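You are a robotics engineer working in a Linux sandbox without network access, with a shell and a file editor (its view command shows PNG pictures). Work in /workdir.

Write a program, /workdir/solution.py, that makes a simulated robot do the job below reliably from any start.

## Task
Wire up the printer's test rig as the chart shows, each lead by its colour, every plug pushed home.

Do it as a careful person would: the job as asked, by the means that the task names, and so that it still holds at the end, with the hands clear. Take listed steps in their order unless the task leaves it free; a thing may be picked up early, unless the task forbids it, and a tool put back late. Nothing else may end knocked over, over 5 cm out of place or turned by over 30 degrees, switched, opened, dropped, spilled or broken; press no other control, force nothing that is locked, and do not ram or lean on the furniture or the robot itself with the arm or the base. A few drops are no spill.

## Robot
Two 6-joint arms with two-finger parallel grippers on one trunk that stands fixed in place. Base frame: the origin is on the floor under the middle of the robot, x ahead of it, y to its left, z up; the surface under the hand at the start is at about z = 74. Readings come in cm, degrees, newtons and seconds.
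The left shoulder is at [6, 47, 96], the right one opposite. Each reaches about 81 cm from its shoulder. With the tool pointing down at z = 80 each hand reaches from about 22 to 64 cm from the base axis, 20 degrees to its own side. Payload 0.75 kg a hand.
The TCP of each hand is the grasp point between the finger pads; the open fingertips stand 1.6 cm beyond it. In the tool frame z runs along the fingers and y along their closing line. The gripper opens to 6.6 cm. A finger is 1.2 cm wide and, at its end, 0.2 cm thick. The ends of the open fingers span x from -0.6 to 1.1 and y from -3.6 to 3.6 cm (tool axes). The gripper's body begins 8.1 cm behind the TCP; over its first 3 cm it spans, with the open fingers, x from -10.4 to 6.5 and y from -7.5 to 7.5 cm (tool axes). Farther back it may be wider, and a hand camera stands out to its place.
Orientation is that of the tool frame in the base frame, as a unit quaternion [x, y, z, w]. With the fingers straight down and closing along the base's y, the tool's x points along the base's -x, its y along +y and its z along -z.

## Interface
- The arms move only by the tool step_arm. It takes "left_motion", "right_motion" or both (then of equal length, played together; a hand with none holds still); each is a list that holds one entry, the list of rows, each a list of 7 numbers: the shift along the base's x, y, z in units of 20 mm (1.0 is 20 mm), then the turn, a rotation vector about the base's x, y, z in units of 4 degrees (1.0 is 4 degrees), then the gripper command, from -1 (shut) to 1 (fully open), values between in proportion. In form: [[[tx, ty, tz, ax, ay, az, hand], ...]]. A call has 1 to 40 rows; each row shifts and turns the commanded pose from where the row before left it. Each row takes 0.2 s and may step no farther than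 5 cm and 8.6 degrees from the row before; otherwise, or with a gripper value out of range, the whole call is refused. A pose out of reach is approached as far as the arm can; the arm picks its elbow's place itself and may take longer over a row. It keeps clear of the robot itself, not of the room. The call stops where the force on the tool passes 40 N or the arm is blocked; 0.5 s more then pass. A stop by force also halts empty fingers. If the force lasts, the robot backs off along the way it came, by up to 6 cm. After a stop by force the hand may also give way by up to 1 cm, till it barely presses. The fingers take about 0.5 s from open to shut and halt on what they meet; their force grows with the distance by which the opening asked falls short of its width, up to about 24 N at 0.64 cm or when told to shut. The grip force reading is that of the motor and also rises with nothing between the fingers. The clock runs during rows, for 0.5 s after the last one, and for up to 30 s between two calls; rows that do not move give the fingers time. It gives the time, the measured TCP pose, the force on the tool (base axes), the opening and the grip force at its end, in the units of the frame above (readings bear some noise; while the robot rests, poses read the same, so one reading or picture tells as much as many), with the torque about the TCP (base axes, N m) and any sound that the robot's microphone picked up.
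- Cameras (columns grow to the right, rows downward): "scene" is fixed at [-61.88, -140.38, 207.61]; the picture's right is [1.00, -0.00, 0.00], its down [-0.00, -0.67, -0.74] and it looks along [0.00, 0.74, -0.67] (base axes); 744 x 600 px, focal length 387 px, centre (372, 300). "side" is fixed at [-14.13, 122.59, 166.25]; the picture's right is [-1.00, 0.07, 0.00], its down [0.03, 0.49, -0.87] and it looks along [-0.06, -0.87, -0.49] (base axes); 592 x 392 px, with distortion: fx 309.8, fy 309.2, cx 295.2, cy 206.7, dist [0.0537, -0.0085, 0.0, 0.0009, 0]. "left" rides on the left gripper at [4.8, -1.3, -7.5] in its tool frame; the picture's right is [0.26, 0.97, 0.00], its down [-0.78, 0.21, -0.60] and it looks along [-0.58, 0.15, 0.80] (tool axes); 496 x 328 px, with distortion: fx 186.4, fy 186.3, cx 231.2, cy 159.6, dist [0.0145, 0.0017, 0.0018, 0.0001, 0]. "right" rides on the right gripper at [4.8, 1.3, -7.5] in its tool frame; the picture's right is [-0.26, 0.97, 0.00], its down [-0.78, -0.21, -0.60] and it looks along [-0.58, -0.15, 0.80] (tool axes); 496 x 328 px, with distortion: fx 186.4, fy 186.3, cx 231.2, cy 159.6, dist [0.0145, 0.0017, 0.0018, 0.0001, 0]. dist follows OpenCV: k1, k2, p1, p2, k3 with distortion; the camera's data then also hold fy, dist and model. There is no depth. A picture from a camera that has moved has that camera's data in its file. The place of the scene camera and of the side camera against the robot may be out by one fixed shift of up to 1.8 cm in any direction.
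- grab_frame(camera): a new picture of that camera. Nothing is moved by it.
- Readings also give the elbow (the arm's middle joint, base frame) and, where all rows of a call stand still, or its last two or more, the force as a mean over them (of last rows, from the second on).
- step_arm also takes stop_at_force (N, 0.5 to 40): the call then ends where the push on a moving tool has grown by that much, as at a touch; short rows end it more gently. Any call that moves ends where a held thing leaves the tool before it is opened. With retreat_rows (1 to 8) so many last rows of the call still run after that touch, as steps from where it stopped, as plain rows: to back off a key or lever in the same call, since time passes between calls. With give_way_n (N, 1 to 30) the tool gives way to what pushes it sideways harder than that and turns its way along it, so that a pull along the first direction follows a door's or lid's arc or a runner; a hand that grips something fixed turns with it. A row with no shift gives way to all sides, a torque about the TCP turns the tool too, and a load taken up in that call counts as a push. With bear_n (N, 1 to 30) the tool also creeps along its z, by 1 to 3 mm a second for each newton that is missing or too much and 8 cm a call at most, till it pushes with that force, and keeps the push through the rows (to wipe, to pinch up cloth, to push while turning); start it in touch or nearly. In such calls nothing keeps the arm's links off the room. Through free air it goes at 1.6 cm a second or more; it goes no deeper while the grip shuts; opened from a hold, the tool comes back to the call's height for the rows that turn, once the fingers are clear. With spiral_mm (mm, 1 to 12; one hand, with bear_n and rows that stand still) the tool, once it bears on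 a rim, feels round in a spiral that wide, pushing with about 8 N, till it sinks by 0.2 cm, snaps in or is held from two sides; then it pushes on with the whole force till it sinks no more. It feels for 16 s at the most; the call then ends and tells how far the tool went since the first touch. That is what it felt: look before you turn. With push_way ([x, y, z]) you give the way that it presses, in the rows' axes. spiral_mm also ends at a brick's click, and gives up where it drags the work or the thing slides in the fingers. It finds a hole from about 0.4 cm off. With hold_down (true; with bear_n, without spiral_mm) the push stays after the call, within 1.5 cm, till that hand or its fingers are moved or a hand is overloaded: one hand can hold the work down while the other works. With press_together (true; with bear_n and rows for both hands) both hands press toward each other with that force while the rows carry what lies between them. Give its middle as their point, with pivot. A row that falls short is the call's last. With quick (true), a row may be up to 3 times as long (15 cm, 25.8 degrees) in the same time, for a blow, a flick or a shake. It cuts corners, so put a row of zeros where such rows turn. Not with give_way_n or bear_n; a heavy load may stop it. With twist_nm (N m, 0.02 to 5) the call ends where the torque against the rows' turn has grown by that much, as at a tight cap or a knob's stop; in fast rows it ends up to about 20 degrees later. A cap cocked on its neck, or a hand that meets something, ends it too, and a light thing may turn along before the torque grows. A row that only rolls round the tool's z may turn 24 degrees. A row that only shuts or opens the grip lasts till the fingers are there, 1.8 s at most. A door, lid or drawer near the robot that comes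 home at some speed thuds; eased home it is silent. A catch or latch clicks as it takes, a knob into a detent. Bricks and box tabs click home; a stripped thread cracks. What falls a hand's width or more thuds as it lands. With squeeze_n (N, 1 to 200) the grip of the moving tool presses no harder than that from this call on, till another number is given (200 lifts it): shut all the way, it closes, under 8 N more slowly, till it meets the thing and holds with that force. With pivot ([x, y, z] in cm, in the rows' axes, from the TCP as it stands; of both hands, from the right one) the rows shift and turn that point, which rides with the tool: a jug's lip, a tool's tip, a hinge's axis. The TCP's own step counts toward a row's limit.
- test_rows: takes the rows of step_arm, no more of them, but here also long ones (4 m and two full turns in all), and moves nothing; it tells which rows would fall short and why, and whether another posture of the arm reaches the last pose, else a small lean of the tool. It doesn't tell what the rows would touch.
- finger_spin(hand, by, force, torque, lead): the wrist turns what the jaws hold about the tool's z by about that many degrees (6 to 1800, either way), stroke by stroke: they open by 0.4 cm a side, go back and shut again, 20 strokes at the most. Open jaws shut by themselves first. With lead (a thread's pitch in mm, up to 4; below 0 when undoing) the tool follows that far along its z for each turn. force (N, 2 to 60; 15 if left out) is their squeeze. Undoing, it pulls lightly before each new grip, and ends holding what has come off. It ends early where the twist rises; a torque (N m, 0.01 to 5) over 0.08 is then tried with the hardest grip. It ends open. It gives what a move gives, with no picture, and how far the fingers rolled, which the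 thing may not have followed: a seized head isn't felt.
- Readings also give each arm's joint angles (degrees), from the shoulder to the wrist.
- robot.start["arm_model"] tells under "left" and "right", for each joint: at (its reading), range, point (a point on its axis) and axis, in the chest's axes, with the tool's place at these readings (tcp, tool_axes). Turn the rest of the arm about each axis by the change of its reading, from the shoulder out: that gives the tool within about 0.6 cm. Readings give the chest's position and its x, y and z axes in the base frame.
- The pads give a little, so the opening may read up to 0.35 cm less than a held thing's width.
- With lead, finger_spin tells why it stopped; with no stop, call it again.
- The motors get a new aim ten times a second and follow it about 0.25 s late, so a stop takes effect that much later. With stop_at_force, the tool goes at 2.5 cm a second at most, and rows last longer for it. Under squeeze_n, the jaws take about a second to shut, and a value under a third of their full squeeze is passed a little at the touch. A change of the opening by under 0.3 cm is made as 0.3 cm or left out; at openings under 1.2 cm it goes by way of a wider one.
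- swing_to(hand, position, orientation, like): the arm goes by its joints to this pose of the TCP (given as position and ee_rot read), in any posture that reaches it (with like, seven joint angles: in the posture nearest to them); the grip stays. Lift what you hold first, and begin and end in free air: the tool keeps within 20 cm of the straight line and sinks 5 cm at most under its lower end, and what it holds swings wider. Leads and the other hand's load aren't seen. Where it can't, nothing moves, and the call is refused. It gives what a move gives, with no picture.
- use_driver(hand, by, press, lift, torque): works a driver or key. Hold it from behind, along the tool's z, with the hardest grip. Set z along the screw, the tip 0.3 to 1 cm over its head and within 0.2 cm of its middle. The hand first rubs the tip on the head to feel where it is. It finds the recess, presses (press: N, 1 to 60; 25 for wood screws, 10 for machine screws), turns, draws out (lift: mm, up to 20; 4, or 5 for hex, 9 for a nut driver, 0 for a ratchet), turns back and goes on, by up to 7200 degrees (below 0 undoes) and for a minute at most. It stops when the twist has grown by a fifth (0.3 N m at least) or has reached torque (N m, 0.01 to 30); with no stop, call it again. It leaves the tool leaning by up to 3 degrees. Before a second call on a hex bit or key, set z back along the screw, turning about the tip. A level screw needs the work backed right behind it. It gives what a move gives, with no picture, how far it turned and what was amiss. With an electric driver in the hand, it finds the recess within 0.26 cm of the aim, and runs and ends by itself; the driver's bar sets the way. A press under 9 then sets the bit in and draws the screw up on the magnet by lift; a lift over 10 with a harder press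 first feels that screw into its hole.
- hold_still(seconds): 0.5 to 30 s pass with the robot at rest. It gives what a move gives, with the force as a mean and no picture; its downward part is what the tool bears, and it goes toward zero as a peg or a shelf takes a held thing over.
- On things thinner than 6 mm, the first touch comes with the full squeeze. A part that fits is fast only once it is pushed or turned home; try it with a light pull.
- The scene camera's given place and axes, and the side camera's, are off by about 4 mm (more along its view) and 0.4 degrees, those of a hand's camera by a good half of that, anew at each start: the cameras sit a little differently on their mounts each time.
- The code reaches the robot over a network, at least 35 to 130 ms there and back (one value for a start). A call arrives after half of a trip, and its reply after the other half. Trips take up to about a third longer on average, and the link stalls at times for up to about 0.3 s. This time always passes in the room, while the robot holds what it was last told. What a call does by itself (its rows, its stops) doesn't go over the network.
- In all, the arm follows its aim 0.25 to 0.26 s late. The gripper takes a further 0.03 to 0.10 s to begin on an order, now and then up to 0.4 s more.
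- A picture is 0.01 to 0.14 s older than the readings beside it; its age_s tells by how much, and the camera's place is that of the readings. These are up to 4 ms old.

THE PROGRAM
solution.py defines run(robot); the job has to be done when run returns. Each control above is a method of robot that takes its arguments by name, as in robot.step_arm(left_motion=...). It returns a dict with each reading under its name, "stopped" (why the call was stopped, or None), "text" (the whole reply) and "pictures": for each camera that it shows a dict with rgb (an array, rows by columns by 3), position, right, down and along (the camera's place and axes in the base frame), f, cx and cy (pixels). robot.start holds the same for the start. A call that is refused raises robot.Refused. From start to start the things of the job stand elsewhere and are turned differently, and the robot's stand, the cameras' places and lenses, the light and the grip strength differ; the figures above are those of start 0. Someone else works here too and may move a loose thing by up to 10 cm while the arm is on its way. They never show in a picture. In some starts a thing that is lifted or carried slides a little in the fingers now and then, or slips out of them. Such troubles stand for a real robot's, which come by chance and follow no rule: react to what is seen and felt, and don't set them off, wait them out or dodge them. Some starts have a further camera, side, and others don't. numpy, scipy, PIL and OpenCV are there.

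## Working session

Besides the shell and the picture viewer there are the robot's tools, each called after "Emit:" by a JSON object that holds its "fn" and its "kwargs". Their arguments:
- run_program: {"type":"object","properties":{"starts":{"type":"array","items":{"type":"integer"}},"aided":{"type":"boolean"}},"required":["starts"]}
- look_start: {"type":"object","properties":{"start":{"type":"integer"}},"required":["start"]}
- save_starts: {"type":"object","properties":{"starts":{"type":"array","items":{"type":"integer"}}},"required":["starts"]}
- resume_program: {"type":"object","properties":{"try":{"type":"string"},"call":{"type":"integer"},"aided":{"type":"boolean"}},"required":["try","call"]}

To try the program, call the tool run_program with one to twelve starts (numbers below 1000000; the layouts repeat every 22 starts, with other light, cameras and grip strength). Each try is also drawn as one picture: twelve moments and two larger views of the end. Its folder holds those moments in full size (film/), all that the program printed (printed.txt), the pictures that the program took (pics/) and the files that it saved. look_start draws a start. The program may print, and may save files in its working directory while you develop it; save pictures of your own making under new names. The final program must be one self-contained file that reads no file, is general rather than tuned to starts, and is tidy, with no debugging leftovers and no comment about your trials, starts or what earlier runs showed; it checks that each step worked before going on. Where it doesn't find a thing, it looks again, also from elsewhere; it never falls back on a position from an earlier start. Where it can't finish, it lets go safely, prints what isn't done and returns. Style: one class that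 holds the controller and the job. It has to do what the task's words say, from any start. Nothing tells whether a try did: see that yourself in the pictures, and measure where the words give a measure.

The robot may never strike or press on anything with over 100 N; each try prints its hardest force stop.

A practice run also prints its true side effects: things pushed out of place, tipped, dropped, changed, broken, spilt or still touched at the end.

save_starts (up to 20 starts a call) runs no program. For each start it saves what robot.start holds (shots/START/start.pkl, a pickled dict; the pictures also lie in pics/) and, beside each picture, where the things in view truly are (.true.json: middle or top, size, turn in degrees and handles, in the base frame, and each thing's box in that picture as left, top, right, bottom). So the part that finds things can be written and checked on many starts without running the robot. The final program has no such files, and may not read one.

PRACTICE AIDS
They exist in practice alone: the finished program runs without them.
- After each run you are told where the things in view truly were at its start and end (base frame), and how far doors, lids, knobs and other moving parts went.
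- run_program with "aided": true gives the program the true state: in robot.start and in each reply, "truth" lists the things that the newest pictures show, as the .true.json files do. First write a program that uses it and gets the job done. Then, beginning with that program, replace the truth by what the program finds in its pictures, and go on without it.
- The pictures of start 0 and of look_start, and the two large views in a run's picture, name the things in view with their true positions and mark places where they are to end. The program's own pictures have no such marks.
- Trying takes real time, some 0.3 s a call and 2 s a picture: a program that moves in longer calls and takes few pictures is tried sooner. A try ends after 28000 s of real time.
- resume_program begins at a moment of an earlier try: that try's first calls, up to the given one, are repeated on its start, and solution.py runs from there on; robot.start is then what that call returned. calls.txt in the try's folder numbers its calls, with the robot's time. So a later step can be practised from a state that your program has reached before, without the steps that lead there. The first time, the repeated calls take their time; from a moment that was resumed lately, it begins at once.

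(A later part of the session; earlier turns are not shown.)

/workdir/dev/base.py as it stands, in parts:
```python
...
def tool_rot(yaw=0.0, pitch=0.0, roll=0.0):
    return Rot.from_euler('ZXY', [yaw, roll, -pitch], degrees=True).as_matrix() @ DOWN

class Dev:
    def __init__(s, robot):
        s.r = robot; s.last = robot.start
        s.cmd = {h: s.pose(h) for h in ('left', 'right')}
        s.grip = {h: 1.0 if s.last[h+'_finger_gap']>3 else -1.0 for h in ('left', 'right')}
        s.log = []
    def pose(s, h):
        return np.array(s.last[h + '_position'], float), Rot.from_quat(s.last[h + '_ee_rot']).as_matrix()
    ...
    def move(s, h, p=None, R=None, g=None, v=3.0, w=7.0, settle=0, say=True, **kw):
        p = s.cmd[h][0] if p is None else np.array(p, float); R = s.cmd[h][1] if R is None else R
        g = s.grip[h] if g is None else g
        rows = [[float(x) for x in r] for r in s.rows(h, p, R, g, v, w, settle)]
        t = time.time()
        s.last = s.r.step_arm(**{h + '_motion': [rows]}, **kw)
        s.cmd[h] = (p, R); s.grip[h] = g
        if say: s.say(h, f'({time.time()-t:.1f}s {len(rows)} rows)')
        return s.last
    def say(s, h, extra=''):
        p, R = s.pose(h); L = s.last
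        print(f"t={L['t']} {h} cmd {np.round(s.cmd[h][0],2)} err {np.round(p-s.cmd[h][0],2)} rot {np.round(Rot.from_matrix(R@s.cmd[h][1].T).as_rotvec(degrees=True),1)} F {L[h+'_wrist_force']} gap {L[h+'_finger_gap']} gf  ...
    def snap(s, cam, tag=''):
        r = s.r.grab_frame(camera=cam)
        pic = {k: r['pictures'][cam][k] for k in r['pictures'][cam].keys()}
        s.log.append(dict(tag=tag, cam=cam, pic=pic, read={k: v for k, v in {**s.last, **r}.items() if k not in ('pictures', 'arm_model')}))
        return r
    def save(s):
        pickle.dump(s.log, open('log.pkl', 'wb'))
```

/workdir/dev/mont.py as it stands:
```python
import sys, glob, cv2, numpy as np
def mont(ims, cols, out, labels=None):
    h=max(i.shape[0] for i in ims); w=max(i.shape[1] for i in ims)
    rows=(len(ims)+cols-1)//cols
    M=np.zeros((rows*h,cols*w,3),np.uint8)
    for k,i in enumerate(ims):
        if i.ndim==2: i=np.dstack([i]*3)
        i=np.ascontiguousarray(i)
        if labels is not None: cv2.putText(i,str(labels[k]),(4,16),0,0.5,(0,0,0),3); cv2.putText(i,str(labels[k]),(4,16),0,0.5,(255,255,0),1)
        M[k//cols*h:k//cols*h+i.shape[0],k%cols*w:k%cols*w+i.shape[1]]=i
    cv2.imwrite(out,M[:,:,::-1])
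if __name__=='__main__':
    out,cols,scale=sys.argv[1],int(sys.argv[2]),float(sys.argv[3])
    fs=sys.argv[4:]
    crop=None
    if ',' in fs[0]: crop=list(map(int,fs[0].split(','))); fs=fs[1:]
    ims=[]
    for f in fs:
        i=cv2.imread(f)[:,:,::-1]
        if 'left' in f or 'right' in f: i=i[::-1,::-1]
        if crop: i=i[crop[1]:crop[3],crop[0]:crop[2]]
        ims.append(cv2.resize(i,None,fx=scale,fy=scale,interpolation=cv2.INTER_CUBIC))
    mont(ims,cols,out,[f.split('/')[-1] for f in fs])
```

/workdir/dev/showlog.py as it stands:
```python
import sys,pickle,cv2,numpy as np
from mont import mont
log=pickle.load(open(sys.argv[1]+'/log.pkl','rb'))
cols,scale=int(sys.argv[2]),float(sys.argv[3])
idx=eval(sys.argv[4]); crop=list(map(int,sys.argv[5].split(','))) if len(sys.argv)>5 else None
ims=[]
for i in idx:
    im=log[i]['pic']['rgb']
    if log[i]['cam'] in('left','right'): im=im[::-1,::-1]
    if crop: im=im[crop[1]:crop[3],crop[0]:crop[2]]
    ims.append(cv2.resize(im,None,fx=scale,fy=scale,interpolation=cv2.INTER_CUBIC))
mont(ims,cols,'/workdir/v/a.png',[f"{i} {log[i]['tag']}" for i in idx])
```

```bash
cd /workdir; R=$(ls -d runs/*|tail -1); head -36 $R/printed.txt; python3 dev/showlog.py $R 5 2.4 "range(10)" 150,100,310,280
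```

```text
t=3.2 right cmd [ 46.67 -21.81  78.9 ] err [-0.82 -0.54  0.06] rot [-0.3  0.2  0.5] F [-4.1, -4.6, 2.8] gap 3.3 gf 0.0 stop None (2.5s 13 rows)
t=4.0 right cmd [ 47.5  -21.26  78.84] err [-0.82 -0.44 -0.05] rot [-0.1  0.1  0.7] F [-6.6, -4.9, 3.1] gap 3.3 gf 0.0 stop None (0.7s 1 rows)
t=4.8 right cmd [ 47.49 -21.37  78.95] err [-0.79 -0.33 -0.16] rot [0.2 0.2 0.7] F [-6.4, -4.7, 1.1] gap 3.3 gf 0.0 stop None (0.6s 1 rows)
t=5.6 right cmd [ 47.46 -21.47  79.06] err [-0.73 -0.41 -0.24] rot [0.  0.  0.4] F [-4.5, -2.8, 1.8] gap 3.3 gf 0.1 stop None (0.8s 1 rows)
    above [47.7, -22.2, 74.6] -21.0 90 [74.0, 75.2] tcp [ 46.73 -21.88  78.82]
t=6.9 right cmd [ 46.67 -21.81  75.9 ] err [-0.12 -0.2   0.4 ] rot [ 0.3 -0.6  0.1] F [1.4, 1.1, 2.2] gap 3.3 gf 0.0 stop None (1.0s 2 rows)
t=7.8 right cmd [ 46.8 -21.6  75.5] err [-0.43 -0.51  0.32] rot [ 0.4 -0.6  0.2] F [-3.7, -3.2, 5.5] gap 3.3 gf 0.1 stop None (0.6s 1 rows)
t=8.6 right cmd [ 47.1  -21.3   75.58] err [-0.68 -0.73  0.21] rot [-0.   0.2 -0.2] F [-8.2, -7.7, 7.9] gap 3.3 gf 0.1 stop None (0.6s 1 rows)
t=9.4 right cmd [ 47.35 -21.07  75.69] err [-0.75 -0.7   0.11] rot [-0.4  0.4  0.2] F [-6.5, -4.8, 7.2] gap 3.35 gf 1.5 stop None (0.8s 1 rows)
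    down [47.7, -22.2, 74.6] -21.0 90 [74.0, 75.2] tcp [ 46.6  -21.77  75.8 ]
t=10.5 right cmd [ 47.35 -21.07  75.69] err [-0.64 -0.71  0.11] rot [-0.4  0.2  0.2] F [-6.5, -6.0, 4.8] gap 1.48 gf 33.0 stop None (1.4s 1 rows)
finger_gap: 1.48
right_grip_force: 33.0
right_joint angles: [40.7, 37.8, 0.0, 99.8, -38.7, 36.6, 91.6]
right_elbow: [23.5, -31.91, 116.0]
right joints allow a turn about the tool's z of: [80.0, -260.0]
chest position: [-0.01, 0.0, 96.0]
chest axes: [[1.0, 0.0, 0.0], [0.0, 1.0, 0.0], [0.0, 0.0, 1.0]]
    shut [47.9, -22.0, 74.6] -22.0 90 [74.0, 75.2] tcp [ 46.71 -21.78  75.8 ]
t=11.4 right cmd [ 47.35 -21.07  78.69] err [-0.83 -0.77 -1.2 ] rot [-0.7  1.1  0.2] F [-1.4, -0.1, -3.8] gap 1.48 gf 33.4 stop None (1.3s 1 rows)
    lift [47.7, -22.1, 76.3] -22.0 90 [75.7, 76.9] tcp [ 46.52 -21.84  77.49]
t=12.7 right cmd [ 48.  -21.   78.7] err [-0.62 -0.18 -0.7 ] rot [-0.1  0.8  0.3] F [5.9, 5.7, -5.7] gap 1.48 gf 33.6 stop None (2.7s 3 rows)
t=13.5 right cmd [ 48.62 -20.82  79.4 ] err [-1.18 -0.47 -1.27] rot [-0.6  1.5  0.9] F [-1.8, -0.3, -3.8] gap 1.48 gf 33.0 stop None (1.5s 1 rows)
t=14.3 right cmd [ 49.18 -20.53  79.97] err [-1.22 -0.47 -1.33] rot [-0.6  1.8  0.9] F [-0.9, -1.1, -3.8] gap 1.48 gf 33.0 stop None (1.8s 1 rows)
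t=15.1 right cmd [ 49.22 -20.53  80.03] err [-1.11 -0.52 -1.29] rot [-0.7  1.9  0.4] F [0.0, 0.4, -4.1] gap 1.48 gf 32.8 stop None (1.5s 1 rows)
    front [49.4, -20.9, 77.6] -2.0 90 [77.0, 78.2] tcp [ 48.11 -21.05  78.74]
t=16.3 right cmd [ 49.21 -21.15  78.54] err [-0.75 -0.3  -0.04] rot [0.3 0.4 0.3] F [-6.2, -3.3, 2.0] gap 1.48 gf 33.3 stop None (2.0s 1 rows)
t=17.1 right cmd [ 49.96 -20.85  78.58] err [-0.87 -0.28 -0.18] rot [0.3 0.7 0.7] F [-6.4, -3.7, 1.8] gap 1.48 gf 33.0 stop None (1.6s 1 rows)
t=17.9 right cmd [ 50.08 -20.87  78.72] err [-0.87 -0.3  -0.26] rot [0.3 0.7 0.8] F [-3.9, -1.8, 1.3] gap 1.48 gf 32.6 stop None (2.2s 1 rows)
t=18.7 right cmd [ 50.08 -20.85  78.8 ] err [-0.81 -0.42 -0.36] rot [0.3 0.8 0.8] F [-5.1, -4.0, 1.9] gap 1.48 gf 32.4 stop None (1.3s 1 rows)
    front [50.6, -21.1, 77.3] -1.0 90 [76.7, 77.9] tcp [ 49.27 -21.27  78.44]
t=20.0 right cmd [ 50.38 -20.85  78.8 ] err [-0.82 -0.34 -0.17] rot [0.4 0.7 0.7] F [-6.8, -4.7, 1.8] gap 1.48 gf 33.3 stop None (1.7s 3 rows)
       {'left_mean force': [-1.22, 1.58, -0.8], 'right_mean force': [-7.36, -4.82, 1.96]} [50.9, -21.0, 77.5]
t=21.2 right cmd [ 50.68 -20.85  78.8 ] err [-0.8  -0.31 -0.18] rot [0.4 0.7 0.7] F [-7.9, -4.6, 1.9] gap 1.48 gf 33.2 stop None (2.2s 3 rows)
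       {'left_mean force': [-1.47, 1.82, -0.69], 'right_mean force': [-7.22, -4.6, 2.08]} [51.1, -20.9, 77.4]
t=22.4 right cmd [ 50.98 -20.85  78.8 ] err [-0.96 -0.32 -0.22] rot [0.4 0.7 0.7] F [-8.6, -5.4, 2.2] gap 1.48 gf 33.1 stop None (1.9s 3 rows)
```

View /workdir/v/a.png

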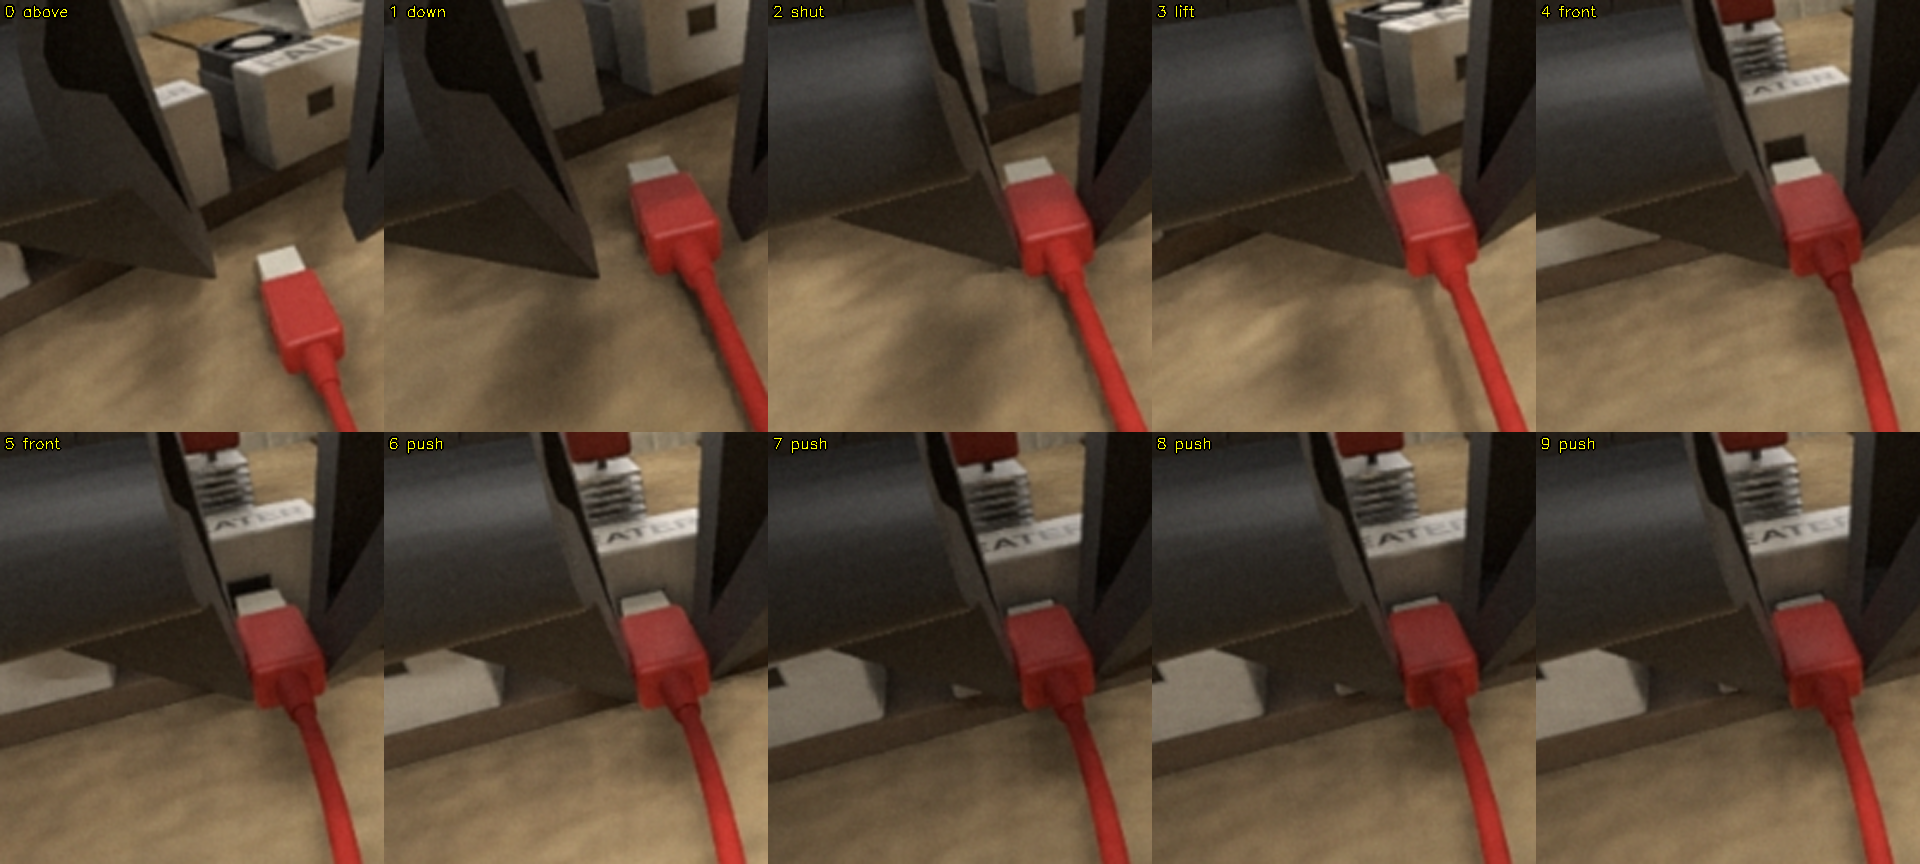

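```bash
cd /workdir; R=$(ls -d runs/*|tail -1); sed -n 36,46p $R/printed.txt; grep -i -c -E "click|sound|heard" $R/printed.txt; sed -n 20,30p $R/calls.txt
```

```text
t=22.4 right cmd [ 50.98 -20.85  78.8 ] err [-0.96 -0.32 -0.22] rot [0.4 0.7 0.7] F [-8.6, -5.4, 2.2] gap 1.48 gf 33.1 stop None (1.9s 3 rows)
       {'left_mean force': [-1.4, 1.57, -0.69], 'right_mean force': [-8.8, -5.2, 2.87]} [51.3, -20.9, 77.4]
    push [51.3, -20.9, 77.4] -1.0 90 [76.8, 78.0] tcp [ 50.02 -21.17  78.58]
t=23.8 right cmd [ 51.28 -20.85  78.8 ] err [-1.11 -0.29 -0.21] rot [0.4 0.9 0.5] F [-11.1, -6.2, 3.0] gap 1.48 gf 33.0 stop None (1.8s 3 rows)
       {'left_mean force': [-1.31, 1.33, -0.34], 'right_mean force': [-10.82, -6.65, 4.12]} [51.4, -20.9, 77.4]
t=25.0 right cmd [ 51.58 -20.85  78.8 ] err [-1.09 -0.3  -0.22] rot [0.2 1.  0.6] F [-12.0, -7.6, 5.0] gap 1.48 gf 33.1 stop None (2.0s 3 rows)
       {'left_mean force': [-1.43, 1.41, -0.89], 'right_mean force': [-12.52, -6.73, 5.63]} [51.8, -20.9, 77.4]
t=26.2 right cmd [ 51.88 -20.85  78.8 ] err [-1.31 -0.29 -0.21] rot [0.1 1.1 0.5] F [-16.7, -8.7, 6.5] gap 1.48 gf 32.9 stop None (1.4s 3 rows)
       {'left_mean force': [-1.12, 1.12, -0.86], 'right_mean force': [-15.8, -8.32, 7.02]} [51.9, -20.9, 77.4]
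    push [51.9, -20.9, 77.4] -1.0 90 [76.8, 78.0] tcp [ 50.57 -21.14  78.59]
t=27.5 right cmd [ 52.18 -20.85  78.8 ] err [-1.5  -0.28 -0.27] rot [-0.1  1.4  0.4] F [-19.0, -9.6, 9.4] gap 1.48 gf 32.8 stop None (1.5s 3 rows)
0
20 16.3 s step_arm
21 17.1 s step_arm
22 17.9 s step_arm
23 18.7 s step_arm
24 18.8 s grab_frame
25 20.0 s step_arm
26 21.2 s step_arm
27 22.4 s step_arm
28 22.5 s grab_frame
29 23.8 s step_arm
30 25.0 s step_arm
```

```bash
cd /workdir; cat > dev/e4.py <<'EOF'
def plug(r, name, near):
    ts=[t for t in r['truth'] if t['name']==name+' plug']
    return min(ts,key=lambda t:np.linalg.norm(np.array(t['centre'])-near))
def run(robot):
    d = Dev(robot); h='right'
    def extra(r):
        print('      ',[l for l in r['text'].split('\n') if not l.startswith(('left','right','chest','t:'))], plug(r,'red',d.pose(h)[0])['centre'],plug(r,'red',d.pose(h)[0])['tilt'])
    for k in range(9):
        extra(d.move(h,d.cmd[h][0]+[.3,0,0]))
    d.snap(h)
    for k in range(7):
        extra(d.move(h,d.cmd[h][0]+[-.7,0,0]))
    d.snap(h)
    extra(d.move(h,settle=3,bear_n=25,spiral_mm=3,push_way=[1,0,0])); d.snap(h)
    extra(d.move(h,g=-.25)); d.snap(h)
    extra(d.move(h,d.cmd[h][0]+[-1,0,4]))
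    extra(d.move(h,d.cmd[h][0]+[2,0,0],tool_rot(0,-5),g=1)); d.snap(h)
    d.save()
EOF
cat dev/base.py dev/e4.py > solution.py
```

```text
(no output)
```

Emit:
{"fn": "resume_program", "kwargs": {"try": "005_start5", "call": 23, "aided": true}}

```text
start 5: the program ran to its end; ended at 42 s after 25 calls; force stops 0; side effects: none; picture: runs/006_start5/film.png
truly, at the start (base frame, cm): black lead middle [35.3, 9.2, 74.3]; black plug middle [44.2, 17.1, 74.6], turned -61.0 degrees; black plug middle [46.7, 12.7, 74.6], turned -61.0 degrees; blue lead middle [36.0, 36.4, 74.3]; blue plug middle [46.9, 31.6, 74.6], turned -125.0 degrees; blue plug middle [44.0, 27.6, 74.6], turned -126.0 degrees; green lead middle [32.8, -7.8, 74.3]; green plug middle [44.4, -5.1, 74.6], turned -89.0 degrees; green plug middle [44.5, -10.1, 74.6], turned -89.0 degrees; red lead middle [35.8, -20.4, 74.3]; red plug middle [47.7, -22.2, 74.6], turned -111.0 degrees; red plug middle [46.0, -26.9, 74.6], turned -111.0 degrees; yellow lead middle [34.4, 0.2, 74.3]; yellow plug middle [45.2, 5.5, 74.6], turned -76.0 degrees; yellow plug middle [46.4, 0.6, 74.6], turned -76.0 degrees
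truly, at the end (base frame, cm): black lead middle [35.3, 9.2, 74.3]; black plug middle [44.2, 17.1, 74.6], turned -61.0 degrees; black plug middle [46.7, 12.7, 74.6], turned -61.0 degrees; blue lead middle [36.0, 36.4, 74.3]; blue plug middle [46.9, 31.6, 74.6], turned -125.0 degrees; blue plug middle [44.0, 27.6, 74.6], turned -126.0 degrees; green lead middle [32.8, -7.8, 74.3]; green plug middle [44.4, -5.1, 74.6], turned -89.0 degrees; green plug middle [44.5, -10.1, 74.6], turned -89.0 degrees; red lead middle [38.9, -20.2, 75.0]; red plug middle [52.0, -21.0, 77.4], turned -91.0 degrees; red plug middle [47.1, -28.0, 74.6], turned -112.0 degrees; yellow lead middle [34.4, 0.2, 74.3]; yellow plug middle [45.2, 5.5, 74.6], turned -76.0 degrees; yellow plug middle [46.4, 0.6, 74.6], turned -76.0 degrees; star nut middle [45.5, -46.5, 74.6], turned -70.0 degrees
top None (1.1s 1 rows)
       [] [52.0, -20.9, 77.3] 92
t=26.0 right cmd [ 51.98 -21.27  78.45] err [-1.21  0.16 -0.03] rot [-0.7  1.3 -0.4] F [-26.3, -13.2, 12.8] gap 1.48 gf 32.4 stop None (1.1s 1 rows)
       [] [52.0, -20.9, 77.3] 92
t=26.9 right cmd [ 51.28 -21.27  78.45] err [-0.49  0.16 -0.05] rot [-0.7  1.1 -0.6] F [-8.3, -1.9, 12.4] gap 1.48 gf 32.6 stop None (1.2s 1 rows)
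       [] [52.0, -20.9, 77.3] 93
t=27.7 right cmd [ 50.58 -21.27  78.45] err [ 0.17  0.13 -0.07] rot [-0.1  0.1 -0.4] F [3.8, 2.8, 3.3] gap 1.48 gf 33.5 stop None (1.2s 1 rows)
       [] [52.0, -20.9, 77.3] 94
t=28.5 right cmd [ 49.88 -21.27  78.45] err [ 0.84  0.09 -0.06] rot [ 0.3 -0.7 -0.2] F [14.3, 7.8, -4.8] gap 1.48 gf 32.9 stop None (0.9s 1 rows)
       [] [52.0, -21.0, 77.3] 94
t=29.3 right cmd [ 49.18 -21.27  78.45] err [ 0.53  0.1  -0.21] rot [ 0.1 -0.3 -0.1] F [5.7, 3.4, -3.1] gap 1.48 gf 32.9 stop None (2.3s 1 rows)
       [] [51.0, -21.0, 77.1] 92
t=30.1 right cmd [ 48.48 -21.27  78.45] err [ 0.31 -0.13 -0.55] rot [-0.3  0.2 -0.4] F [7.6, 5.6, -3.9] gap 1.48 gf 33.2 stop None (1.6s 1 rows)
       [] [50.0, -21.2, 76.8] 92
t=30.9 right cmd [ 47.78 -21.27  78.45] err [ 0.34 -0.03 -0.58] rot [-0.3  0.2 -0.4] F [7.9, 4.6, -4.6] gap 1.48 gf 33.1 stop None (1.6s 1 rows)
       [] [49.4, -21.1, 76.7] 92
t=31.7 right cmd [ 47.08 -21.27  78.45] err [ 0.29 -0.04 -0.45] rot [-0.3  0.1 -0.4] F [8.1, 5.2, -4.1] gap 1.48 gf 32.8 stop None (1.5s 1 rows)
       [] [48.6, -21.1, 76.9] 92
t=38.1 right cmd [ 47.08 -21.27  78.45] err [3.73 0.17 0.02] rot [-1.2  2.1 -0. ] F [-1.4, 0.7, 3.7] gap 1.48 gf 32.8 stop stopped in row 4 (right hand): it sank and bears again, or is held from two sides; the commanded pose is now the measured one (10.5s 4 rows)
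       ['the right tool went since the first touch: [0.54, 0.03, 0.0]', 'stopped in row 4 (right hand): it sank and bears again, or is held from two sides; the commanded pose is now the measured one'] [52.0, -21.0, 77.4] 92
t=39.0 right cmd [ 47.08 -21.27  78.45] err [3.83 0.22 0.06] rot [-1.2  1.8  0.1] F [0.9, 1.0, -1.7] gap 2.48 gf 0.0 stop None (0.9s 1 rows)
       [] [52.0, -21.0, 77.4] 91
t=40.1 right cmd [ 46.08 -21.27  82.45] err [ 4.02  0.1  -0.55] rot [-1.4  2.1 -0.2] F [6.6, 4.9, -3.9] gap 2.48 gf 0.2 stop None (0.8s 2 rows)
       [] [52.0, -21.0, 77.4] 91
t=41.7 right cmd [ 48.08 -21.27  82.45] err [3.68 0.29 0.15] rot [-1.3  1.9  0.2] F [-10.6, -6.1, 1.2] gap 6.6 gf 0.1 stop None (1.2s 5 rows)
       [] [52.0, -21.0, 77.4] 91
```

```bash
cd /workdir; R=$(ls -d runs/*|tail -1); head -26 $R/printed.txt; python3 dev/showlog.py $R 5 2.4 "range(5)" 150,100,310,280
```

```text
t=19.5 right cmd [ 49.58 -21.27  78.45] err [-0.03  0.08  0.21] rot [ 0.1 -0.1 -0.1] F [-7.3, -4.3, 2.1] gap 1.48 gf 33.0 stop None (1.2s 1 rows)
       [] [50.8, -21.0, 77.5] 90
t=20.3 right cmd [ 49.88 -21.27  78.45] err [-0.04  0.13  0.15] rot [ 0.  -0.1 -0.1] F [-7.2, -5.6, 1.8] gap 1.48 gf 33.4 stop None (1.4s 1 rows)
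       [] [51.1, -20.9, 77.4] 90
t=21.1 right cmd [ 50.18 -21.27  78.45] err [-0.17  0.14  0.13] rot [ 0.  -0.1 -0.1] F [-8.7, -5.7, 3.2] gap 1.48 gf 33.3 stop None (1.3s 1 rows)
       [] [51.3, -20.9, 77.4] 90
t=21.9 right cmd [ 50.48 -21.27  78.45] err [-0.32  0.13  0.13] rot [ 0.  -0.  -0.2] F [-11.8, -7.0, 4.1] gap 1.48 gf 33.1 stop None (1.2s 1 rows)
       [] [51.4, -20.9, 77.4] 90
t=22.7 right cmd [ 50.78 -21.27  78.45] err [-0.29  0.12  0.15] rot [-0.1  0.2 -0.1] F [-10.2, -5.2, 4.8] gap 1.48 gf 32.8 stop None (1.3s 1 rows)
       [] [51.7, -20.9, 77.4] 90
t=23.5 right cmd [ 51.08 -21.27  78.45] err [-0.5   0.13  0.14] rot [-0.2  0.4 -0.3] F [-16.0, -8.3, 7.0] gap 1.48 gf 33.2 stop None (2.2s 1 rows)
       [] [51.8, -20.9, 77.4] 90
t=24.4 right cmd [ 51.38 -21.27  78.45] err [-0.7   0.14  0.08] rot [-0.4  0.7 -0.3] F [-19.4, -10.5, 9.7] gap 1.48 gf 32.8 stop None (1.1s 1 rows)
       [] [51.9, -20.9, 77.4] 90
t=25.2 right cmd [ 51.68 -21.27  78.45] err [-0.95  0.15  0.01] rot [-0.5  0.9 -0.2] F [-22.0, -12.3, 10.2] gap 1.48 gf 33.5 stop None (1.1s 1 rows)
       [] [52.0, -20.9, 77.3] 92
t=26.0 right cmd [ 51.98 -21.27  78.45] err [-1.21  0.16 -0.03] rot [-0.7  1.3 -0.4] F [-26.3, -13.2, 12.8] gap 1.48 gf 32.4 stop None (1.1s 1 rows)
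       [] [52.0, -20.9, 77.3] 92
t=26.9 right cmd [ 51.28 -21.27  78.45] err [-0.49  0.16 -0.05] rot [-0.7  1.1 -0.6] F [-8.3, -1.9, 12.4] gap 1.48 gf 32.6 stop None (1.2s 1 rows)
       [] [52.0, -20.9, 77.3] 93
t=27.7 right cmd [ 50.58 -21.27  78.45] err [ 0.17  0.13 -0.07] rot [-0.1  0.1 -0.4] F [3.8, 2.8, 3.3] gap 1.48 gf 33.5 stop None (1.2s 1 rows)
       [] [52.0, -20.9, 77.3] 94
t=28.5 right cmd [ 49.88 -21.27  78.45] err [ 0.84  0.09 -0.06] rot [ 0.3 -0.7 -0.2] F [14.3, 7.8, -4.8] gap 1.48 gf 32.9 stop None (0.9s 1 rows)
       [] [52.0, -21.0, 77.3] 94
t=29.3 right cmd [ 49.18 -21.27  78.45] err [ 0.53  0.1  -0.21] rot [ 0.1 -0.3 -0.1] F [5.7, 3.4, -3.1] gap 1.48 gf 32.9 stop None (2.3s 1 rows)
       [] [51.0, -21.0, 77.1] 92
```

View /workdir/v/a.png

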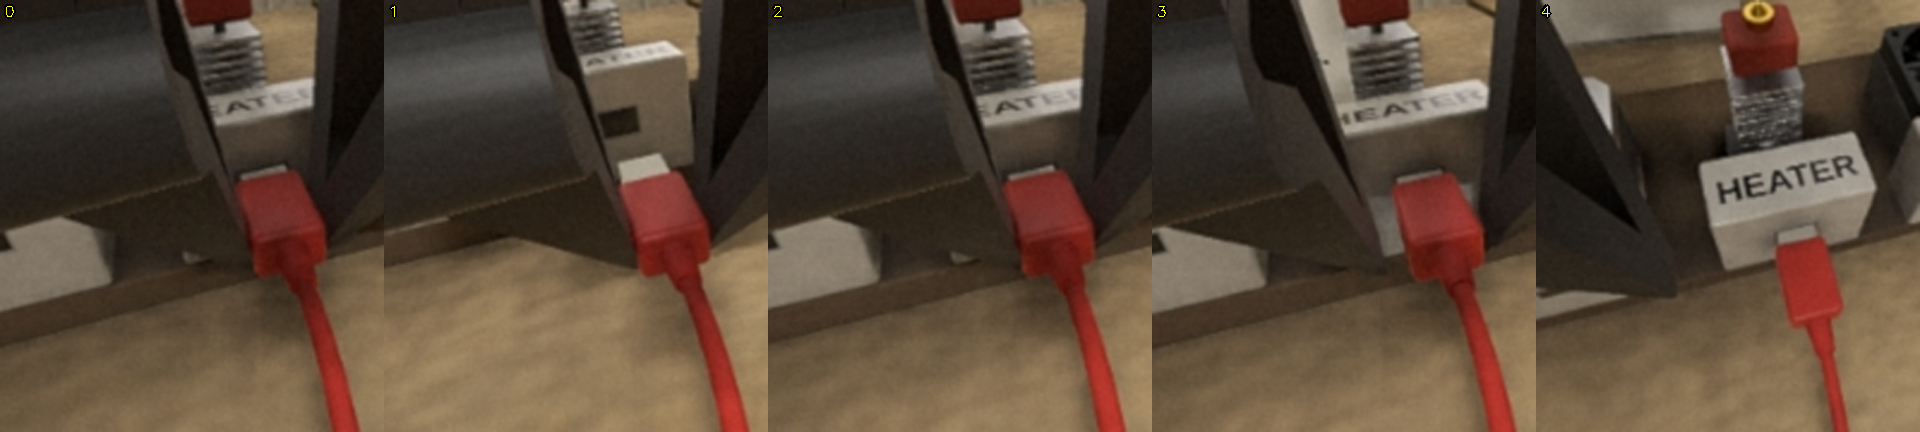

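```bash
cd /workdir; python3 - <<'EOF'
s=open('dev/base.py').read()
s=s.replace("s.cmd[h] = (p, R); s.grip[h] = g","s.cmd[h] = (p, R); s.grip[h] = g\n        if 'commanded pose is now' in s.last['text']: s.cmd[h] = s.pose(h)\n        s.moves.append((h, s.cmd[h], {k: v for k, v in s.last.items() if k not in ('pictures',)}))\n        x=[l for l in s.last['text'].split('\\n') if not l.startswith(('left_','right_','right j','left j','chest','t:','stops so'))]\n        if x: print('      ',x)")
s=s.replace("s.log = []","s.log = []; s.moves = []").replace("pickle.dump(s.log, open('log.pkl', 'wb'))","pickle.dump(s.log, open('log.pkl', 'wb')); pickle.dump(s.moves, open('moves.pkl', 'wb'))")
open('dev/base.py','w').write(s)
EOF
cat > dev/e5.py <<'EOF'
def plug(r, name, near):
    ts=[t for t in r['truth'] if t['name']==name+' plug']
    return min(ts,key=lambda t:np.linalg.norm(np.array(t['centre'])-near))
def run(robot):
    d = Dev(robot)
    def goto(p,R,n=3,**kw):
        d.move(h,p,R,say=False,**kw)
        for k in range(n):
            q,Q=d.pose(h)
            if np.linalg.norm(q-p)<.1: break
            d.move(h,d.cmd[h][0]+p-q,R@Q.T@d.cmd[h][1],say=False)
    def show(tag,pic=True):
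        r=d.snap(h,tag+' '+col) if pic else d.last
        t=plug(r,col,d.pose(h)[0]); print('   ',tag,t['centre'],t['yaw']+90,t['tilt'],'tcp',d.pose(h)[0],d.last[h+'_finger_gap'],d.last[h+'_wrist_force']); return t
    d.move('left', [32, 38, 98], tool_rot(0, 0), say=False)
    for h,col,near,sy in [('right','green',(44,-10,74),-16),('right','red',(46,-27,74),-23),('right','red',(48,-22,74),-5.1),('right','green',(44,-5,74),-1.7),('left','black',(44,17,74),28),('left','blue',(47,32,74),18),('left','black',(47,12,74),8.5)]:
        if h=='left' and d.pose('right')[0][2]<90: d.move('right', [32, -38, 98], tool_rot(0, 0), say=False)
        t=plug(d.last,col,np.array(near)); print(col,sy,t['centre'],t['yaw']+90)
        yaw=t['yaw']+90; ln=t['size'][2]
        R=tool_rot(yaw,25); ax=np.array([np.cos(np.radians(yaw)),np.sin(np.radians(yaw)),0])
        p=np.array(t['centre'])-(ln/2-1.25+.55)*ax+[0,0,1.4]
        goto(p+[0,0,3],R,1,g=0.1); show('above')
        goto(p,R,2)
        d.move(h,g=-1,say=False); show('shut',0)
        d.move(h,d.cmd[h][0]+[0,0,5],say=False); show('lift')
        R=tool_rot(0,25)
        goto(np.array([47.5,2+sy,78.9]),R,1); t=show('front')
        R=tool_rot(-(t['yaw']+90),25)
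        goto(d.pose(h)[0]+np.array([52.7-ln/2,2+sy,77.4])-t['centre'],R); t=show('near')
        d.move(h,settle=2,bear_n=30,spiral_mm=4,push_way=[1,0,0],say=False); show('in')
        for k in range(2): d.move(h,d.cmd[h][0]+[1,-.4,.1],say=False); show('push',0)
        d.move(h,*d.pose(h),say=False)
        d.move(h,g=-.25,say=False); d.move(h,d.cmd[h][0]+[-.5,0,5],say=False)
        d.move(h,d.cmd[h][0]+[1,0,0],tool_rot(0,10),g=1,say=False); show('out')
        d.save()
EOF
cat dev/base.py dev/e5.py > solution.py
```

```text
(no output)
```

Emit:
{"fn": "run_program", "kwargs": {"starts": [5], "aided": true}}

```text
start 5: the program ran to its end; ended at 213 s after 182 calls; force stops 5, the hardest at 40 N; side effects: none; picture: runs/007_start5/film.png
truly, at the start (base frame, cm): black lead middle [35.3, 9.2, 74.3]; black plug middle [44.2, 17.1, 74.6], turned -61.0 degrees; black plug middle [46.7, 12.7, 74.6], turned -61.0 degrees; blue lead middle [36.0, 36.4, 74.3]; blue plug middle [46.9, 31.6, 74.6], turned -125.0 degrees; blue plug middle [44.0, 27.6, 74.6], turned -126.0 degrees; green lead middle [32.8, -7.8, 74.3]; green plug middle [44.4, -5.1, 74.6], turned -89.0 degrees; green plug middle [44.5, -10.1, 74.6], turned -89.0 degrees; red lead middle [35.8, -20.4, 74.3]; red plug middle [47.7, -22.2, 74.6], turned -111.0 degrees; red plug middle [46.0, -26.9, 74.6], turned -111.0 degrees; yellow lead middle [34.4, 0.2, 74.3]; yellow plug middle [45.2, 5.5, 74.6], turned -76.0 degrees; yellow plug middle [46.4, 0.6, 74.6], turned -76.0 degrees
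truly, at the end (base frame, cm): black lead middle [41.4, 21.7, 75.0]; black plug middle [52.2, 30.0, 77.4], turned -89.0 degrees; black plug middle [51.1, 9.6, 74.6], turned -127.0 degrees; blue lead middle [41.3, 18.2, 74.9]; blue plug middle [52.2, 20.0, 77.4], turned -90.0 degrees; blue plug middle [49.0, 26.7, 74.6], turned -38.0 degrees; green lead middle [40.7, -6.6, 75.3]; green plug middle [51.7, 0.3, 77.3], turned -90.0 degrees; green plug middle [51.8, -13.9, 77.3], turned -92.0 degrees; red lead middle [41.5, 0.1, 75.4]; red plug middle [51.5, -2.7, 75.3], turned -142.0 degrees; red plug middle [51.3, -7.6, 74.6], turned -134.0 degrees; yellow lead middle [34.4, 0.2, 74.3]; yellow plug middle [45.2, 5.5, 74.6], turned -76.0 degrees; yellow plug middle [46.4, 0.6, 74.6], turned -76.0 degrees; wiring chart middle [76.5, -1.2, 87.3], turned -93.0 degrees
tcp [50.79 30.78 78.47] 1.48 [-0.7, -0.5, 4.4]
    push [52.3, 29.9, 77.4] 3.0 90 tcp [50.81 30.68 78.49] 1.48 [-21.1, 8.7, 10.3]
    push [52.2, 29.9, 77.3] 3.0 96 tcp [50.88 30.6  78.16] 1.5 [-33.4, 12.3, 16.9]
    out [52.2, 30.0, 77.3] 2.0 95 tcp [51.05 30.21 83.16] 6.6 [-5.6, 1.9, 1.0]
blue 18 [46.9, 31.6, 74.6] -35.0
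    above [46.9, 31.6, 74.6] -35.0 90 tcp [46.12 32.1  78.9 ] 3.59 [4.3, -2.5, -4.1]
    shut [46.7, 31.2, 74.6] -34.0 90 tcp [46.26 32.2  76.01] 1.5 [-4.2, 2.7, 4.8]
    lift [46.3, 31.4, 78.3] -34.0 89 tcp [45.84 32.35 79.67] 1.5 [-0.9, 0.5, -4.8]
    front [48.3, 19.0, 77.7] 1.0 92 tcp [47.71 20.07 78.94] 1.5 [-7.2, 5.3, 1.8]
    near [51.2, 20.0, 77.3] -1.0 92 tcp [50.56 21.01 78.58] 1.5 [1.8, -1.7, 0.2]
       ['the left tool went since the first touch: [0.75, -0.06, 0.01]', 'heard: snap', 'stopped in row 3 (left hand): the force on the tool passed its limit at 40 N (the readings are from after the stop); the commanded pose is now the measured one']
    in [52.3, 20.0, 77.4] 0.0 91 tcp [51.63 20.85 78.59] 1.5 [-0.3, -0.7, 4.0]
    push [52.3, 20.0, 77.4] 0.0 90 tcp [51.65 20.78 78.61] 1.5 [-21.4, 10.8, 9.3]
       ['stopped in row 1 (left hand): the force on the tool passed its limit at 40 N (the readings are from after the stop); the commanded pose is now the measured one']
    push [52.3, 20.0, 77.3] 0.0 94 tcp [51.7  20.75 78.47] 1.5 [2.9, -3.6, 3.3]
    out [52.2, 20.0, 77.4] 0.0 92 tcp [52.09 20.69 83.73] 6.58 [-8.7, 4.6, 0.5]
black 8.5 [47.4, 13.0, 74.6] -46.0
    above [47.4, 13.0, 74.6] -46.0 89 tcp [46.66 13.79 78.62] 3.67 [7.7, -5.3, -5.0]
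    shut [46.6, 12.2, 74.6] -48.0 89 tcp [46.55 13.42 76.01] 1.5 [-5.4, 2.8, 3.6]
    lift [46.5, 12.6, 78.3] -48.0 88 tcp [46.33 13.72 79.72] 1.5 [4.9, -3.9, -4.4]
    front [48.1, 9.6, 77.7] -1.0 91 tcp [47.62 10.59 78.96] 1.5 [-6.8, 7.7, 2.4]
    near [51.0, 10.5, 77.6] -1.0 91 tcp [50.47 11.44 78.78] 1.5 [-8.5, 8.4, 2.1]
       ['the left tool went since the first touch: [0.08, 0.37, -0.15]']
    in [51.3, 10.2, 77.1] -4.0 88 tcp [50.99 10.97 78.28] 1.48 [-12.6, -4.9, -6.7]
       ['stopped in row 1 (left hand): the force on the tool passed its limit at 40 N (the readings are from after the stop); the commanded pose is now the measured one']
    push [51.3, 10.2, 77.3] -3.0 86 tcp [50.89 11.   78.59] 1.48 [-5.4, 5.1, 1.0]
    push [51.4, 9.7, 77.2] -3.0 85 tcp [50.97 10.4  78.45] 1.48 [-15.8, 10.4, 2.5]
    out [51.1, 9.6, 74.6] -37.0 90 tcp [51.32 10.04 83.63] 6.6 [-11.0, 9.2, 0.2]
```

```bash
cd /workdir; R=$(ls -d runs/*|tail -1); head -48 $R/printed.txt | cut -c1-170; python3 dev/showlog.py $R 7 1.7 "list(range(3,42,6))+list(range(4,42,6))+list(range(5,42,6))" 165,100,330,280
```

```text
green -16 [44.5, -10.1, 74.6] 1.0
    above [44.5, -10.1, 74.6] 1.0 90 tcp [ 43.55 -10.05  79.02] 3.6 [-5.8, -8.0, 2.0]
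    shut [44.5, -9.9, 74.6] 2.0 90 tcp [ 43.45 -10.21  75.81] 1.5 [-3.2, -4.7, 3.2]
    lift [44.2, -10.3, 78.2] 2.0 89 tcp [ 43.21 -10.5   79.37] 1.5 [-0.9, -0.4, -4.2]
    front [48.3, -14.1, 77.6] 1.0 90 tcp [ 47.25 -14.35  78.77] 1.5 [-5.8, -5.1, 1.7]
    near [51.3, -14.0, 77.4] 0.0 90 tcp [ 50.22 -14.19  78.61] 1.5 [-1.6, -0.4, 1.6]
       ['the right tool went since the first touch: [0.56, 0.01, -0.17]', 'stopped in row 3 (right hand): the force on the tool passed its limit at 40 N (the readings are
    in [51.9, -13.9, 77.3] -2.0 94 tcp [ 50.93 -14.08  78.37] 1.5 [2.0, 2.6, 2.5]
    push [51.9, -13.9, 77.3] -2.0 94 tcp [ 50.93 -14.1   78.4 ] 1.5 [-13.0, -8.1, 1.2]
    push [51.9, -14.0, 77.3] -1.0 93 tcp [ 50.97 -14.07  78.42] 1.5 [-27.1, -16.0, 11.2]
    out [51.9, -14.0, 77.3] -1.0 93 tcp [ 51.42 -14.12  83.65] 6.6 [-8.7, -7.6, 0.1]
red -23 [46.0, -26.9, 74.6] -21.0
    above [46.0, -26.9, 74.6] -21.0 90 tcp [ 44.96 -26.55  79.01] 3.6 [5.5, 4.9, -3.3]
    shut [46.2, -26.4, 74.7] -22.0 91 tcp [ 44.83 -26.18  75.87] 1.5 [-4.4, -3.4, 2.5]
    lift [46.0, -26.6, 78.7] -22.0 91 tcp [ 44.69 -26.23  79.9 ] 1.5 [-1.5, 0.3, -4.3]
    front [49.0, -20.6, 77.7] -1.0 91 tcp [ 47.53 -20.87  78.83] 1.5 [-6.6, -6.2, 1.9]
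    near [51.0, -21.1, 77.3] -1.0 91 tcp [ 49.56 -21.31  78.51] 1.5 [-1.2, -1.1, 0.4]
       ['the right tool went since the first touch: [0.69, -0.05, -0.14]', 'stopped in row 3 (right hand): the force on the tool passed its limit at 40 N (the readings ar
    in [51.8, -21.0, 77.3] 0.0 95 tcp [ 50.53 -21.16  78.37] 1.5 [-0.7, 0.6, 2.5]
    push [51.8, -21.0, 77.3] 0.0 94 tcp [ 50.54 -21.17  78.39] 1.5 [-15.2, -7.2, 5.0]
    push [51.8, -21.0, 77.3] 1.0 95 tcp [ 50.64 -21.19  78.36] 1.5 [-27.0, -11.9, 10.6]
    out [51.8, -21.0, 77.3] 0.0 93 tcp [ 51.   -21.03  83.41] 6.56 [-9.1, -5.0, -0.5]
red -5.1 [48.2, -22.2, 74.6] -39.0
    above [48.2, -22.2, 74.6] -39.0 90 tcp [ 47.33 -21.45  79.06] 3.67 [2.0, 0.7, 1.9]
    shut [48.4, -22.0, 74.8] -40.0 89 tcp [ 47.32 -21.41  75.99] 1.5 [-2.2, -2.0, 2.0]
    lift [48.1, -22.4, 78.4] -40.0 89 tcp [ 47.03 -21.71  79.6 ] 1.5 [-1.0, 0.1, -4.4]
    front [48.8, -2.9, 77.6] -1.0 89 tcp [47.51 -3.07 78.82] 1.5 [-6.3, -8.2, 1.7]
    near [50.9, -3.0, 77.4] 0.0 89 tcp [49.57 -3.22 78.61] 1.5 [-9.4, -9.9, 1.7]
       ['the right tool went since the first touch: [0.09, 0.14, 0.15]', 'stopped in row 3 (right hand): the arm was blocked; the commanded pose is now the measured one']
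    in [51.1, -2.4, 77.3] 6.0 86 tcp [49.93 -2.74 78.56] 1.48 [6.4, 9.2, -1.6]
    push [51.1, -2.4, 77.5] 7.0 85 tcp [49.98 -2.68 78.76] 1.48 [-14.5, -12.4, -0.2]
    push [51.1, -2.2, 77.3] 7.0 84 tcp [49.99 -2.53 78.62] 1.48 [-21.2, -16.8, 3.4]
    out [51.6, -5.8, 77.2] -26.0 97 tcp [50.35 -2.4  84.15] 6.6 [-6.2, -5.9, 0.3]
green -1.7 [47.8, -2.5, 74.6] 23.0
    above [47.8, -2.5, 74.6] 23.0 90 tcp [46.68 -3.28 78.58] 3.6 [-1.5, -1.7, -4.9]
    shut [47.9, -2.7, 74.6] 22.0 90 tcp [47.12 -3.29 75.74] 1.5 [-5.2, -7.4, 9.6]
    lift [47.2, -2.8, 77.4] 22.0 89 tcp [46.47 -3.29 78.55] 1.5 [2.7, 3.4, -5.2]
    front [48.4, 0.6, 77.9] 0.0 91 tcp [47.51  0.39 78.96] 1.5 [-10.1, -13.7, 1.2]
    near [51.4, 0.2, 77.4] 0.0 90 tcp [5.056e+01 3.000e-02 7.848e+01] 1.5 [-9.1, -5.4, 4.0]
       ['right hand out of reach, approached as far as the arm can: row 3 (row 3: joint 2 at its end (1 is at the shoulder); short by 0.0 cm and 0.0 degrees)', 'the right
    in [51.7, 0.4, 77.4] -1.0 90 tcp [50.88  0.22 78.48] 1.48 [-16.8, -12.8, 6.0]
       ['right hand out of reach, approached as far as the arm can: row 1 (row 1: joint 2 at its end (1 is at the shoulder); short by 1.1 cm and 0.0 degrees)']
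    push [51.7, 0.4, 77.4] -1.0 90 tcp [50.89  0.22 78.48] 1.48 [-18.1, -11.9, 5.8]
    push [51.7, 0.3, 77.4] -1.0 90 tcp [50.91  0.22 78.5 ] 1.48 [-15.8, -7.6, 7.2]
       ['right hand out of reach, approached as far as the arm can: row 2 (row 2: joint 2 at its end (1 is at the shoulder); short by 0.4 cm and 4.0 degrees)']
    out [51.7, 0.3, 77.3] 0.0 95 tcp [50.69  0.27 84.04] 6.56 [-1.6, -3.7, 1.8]
black 28 [44.2, 17.1, 74.6] 29.0
    above [44.2, 17.1, 74.6] 29.0 90 tcp [43.54 16.55 78.98] 3.6 [-4.4, 6.3, 2.6]
```

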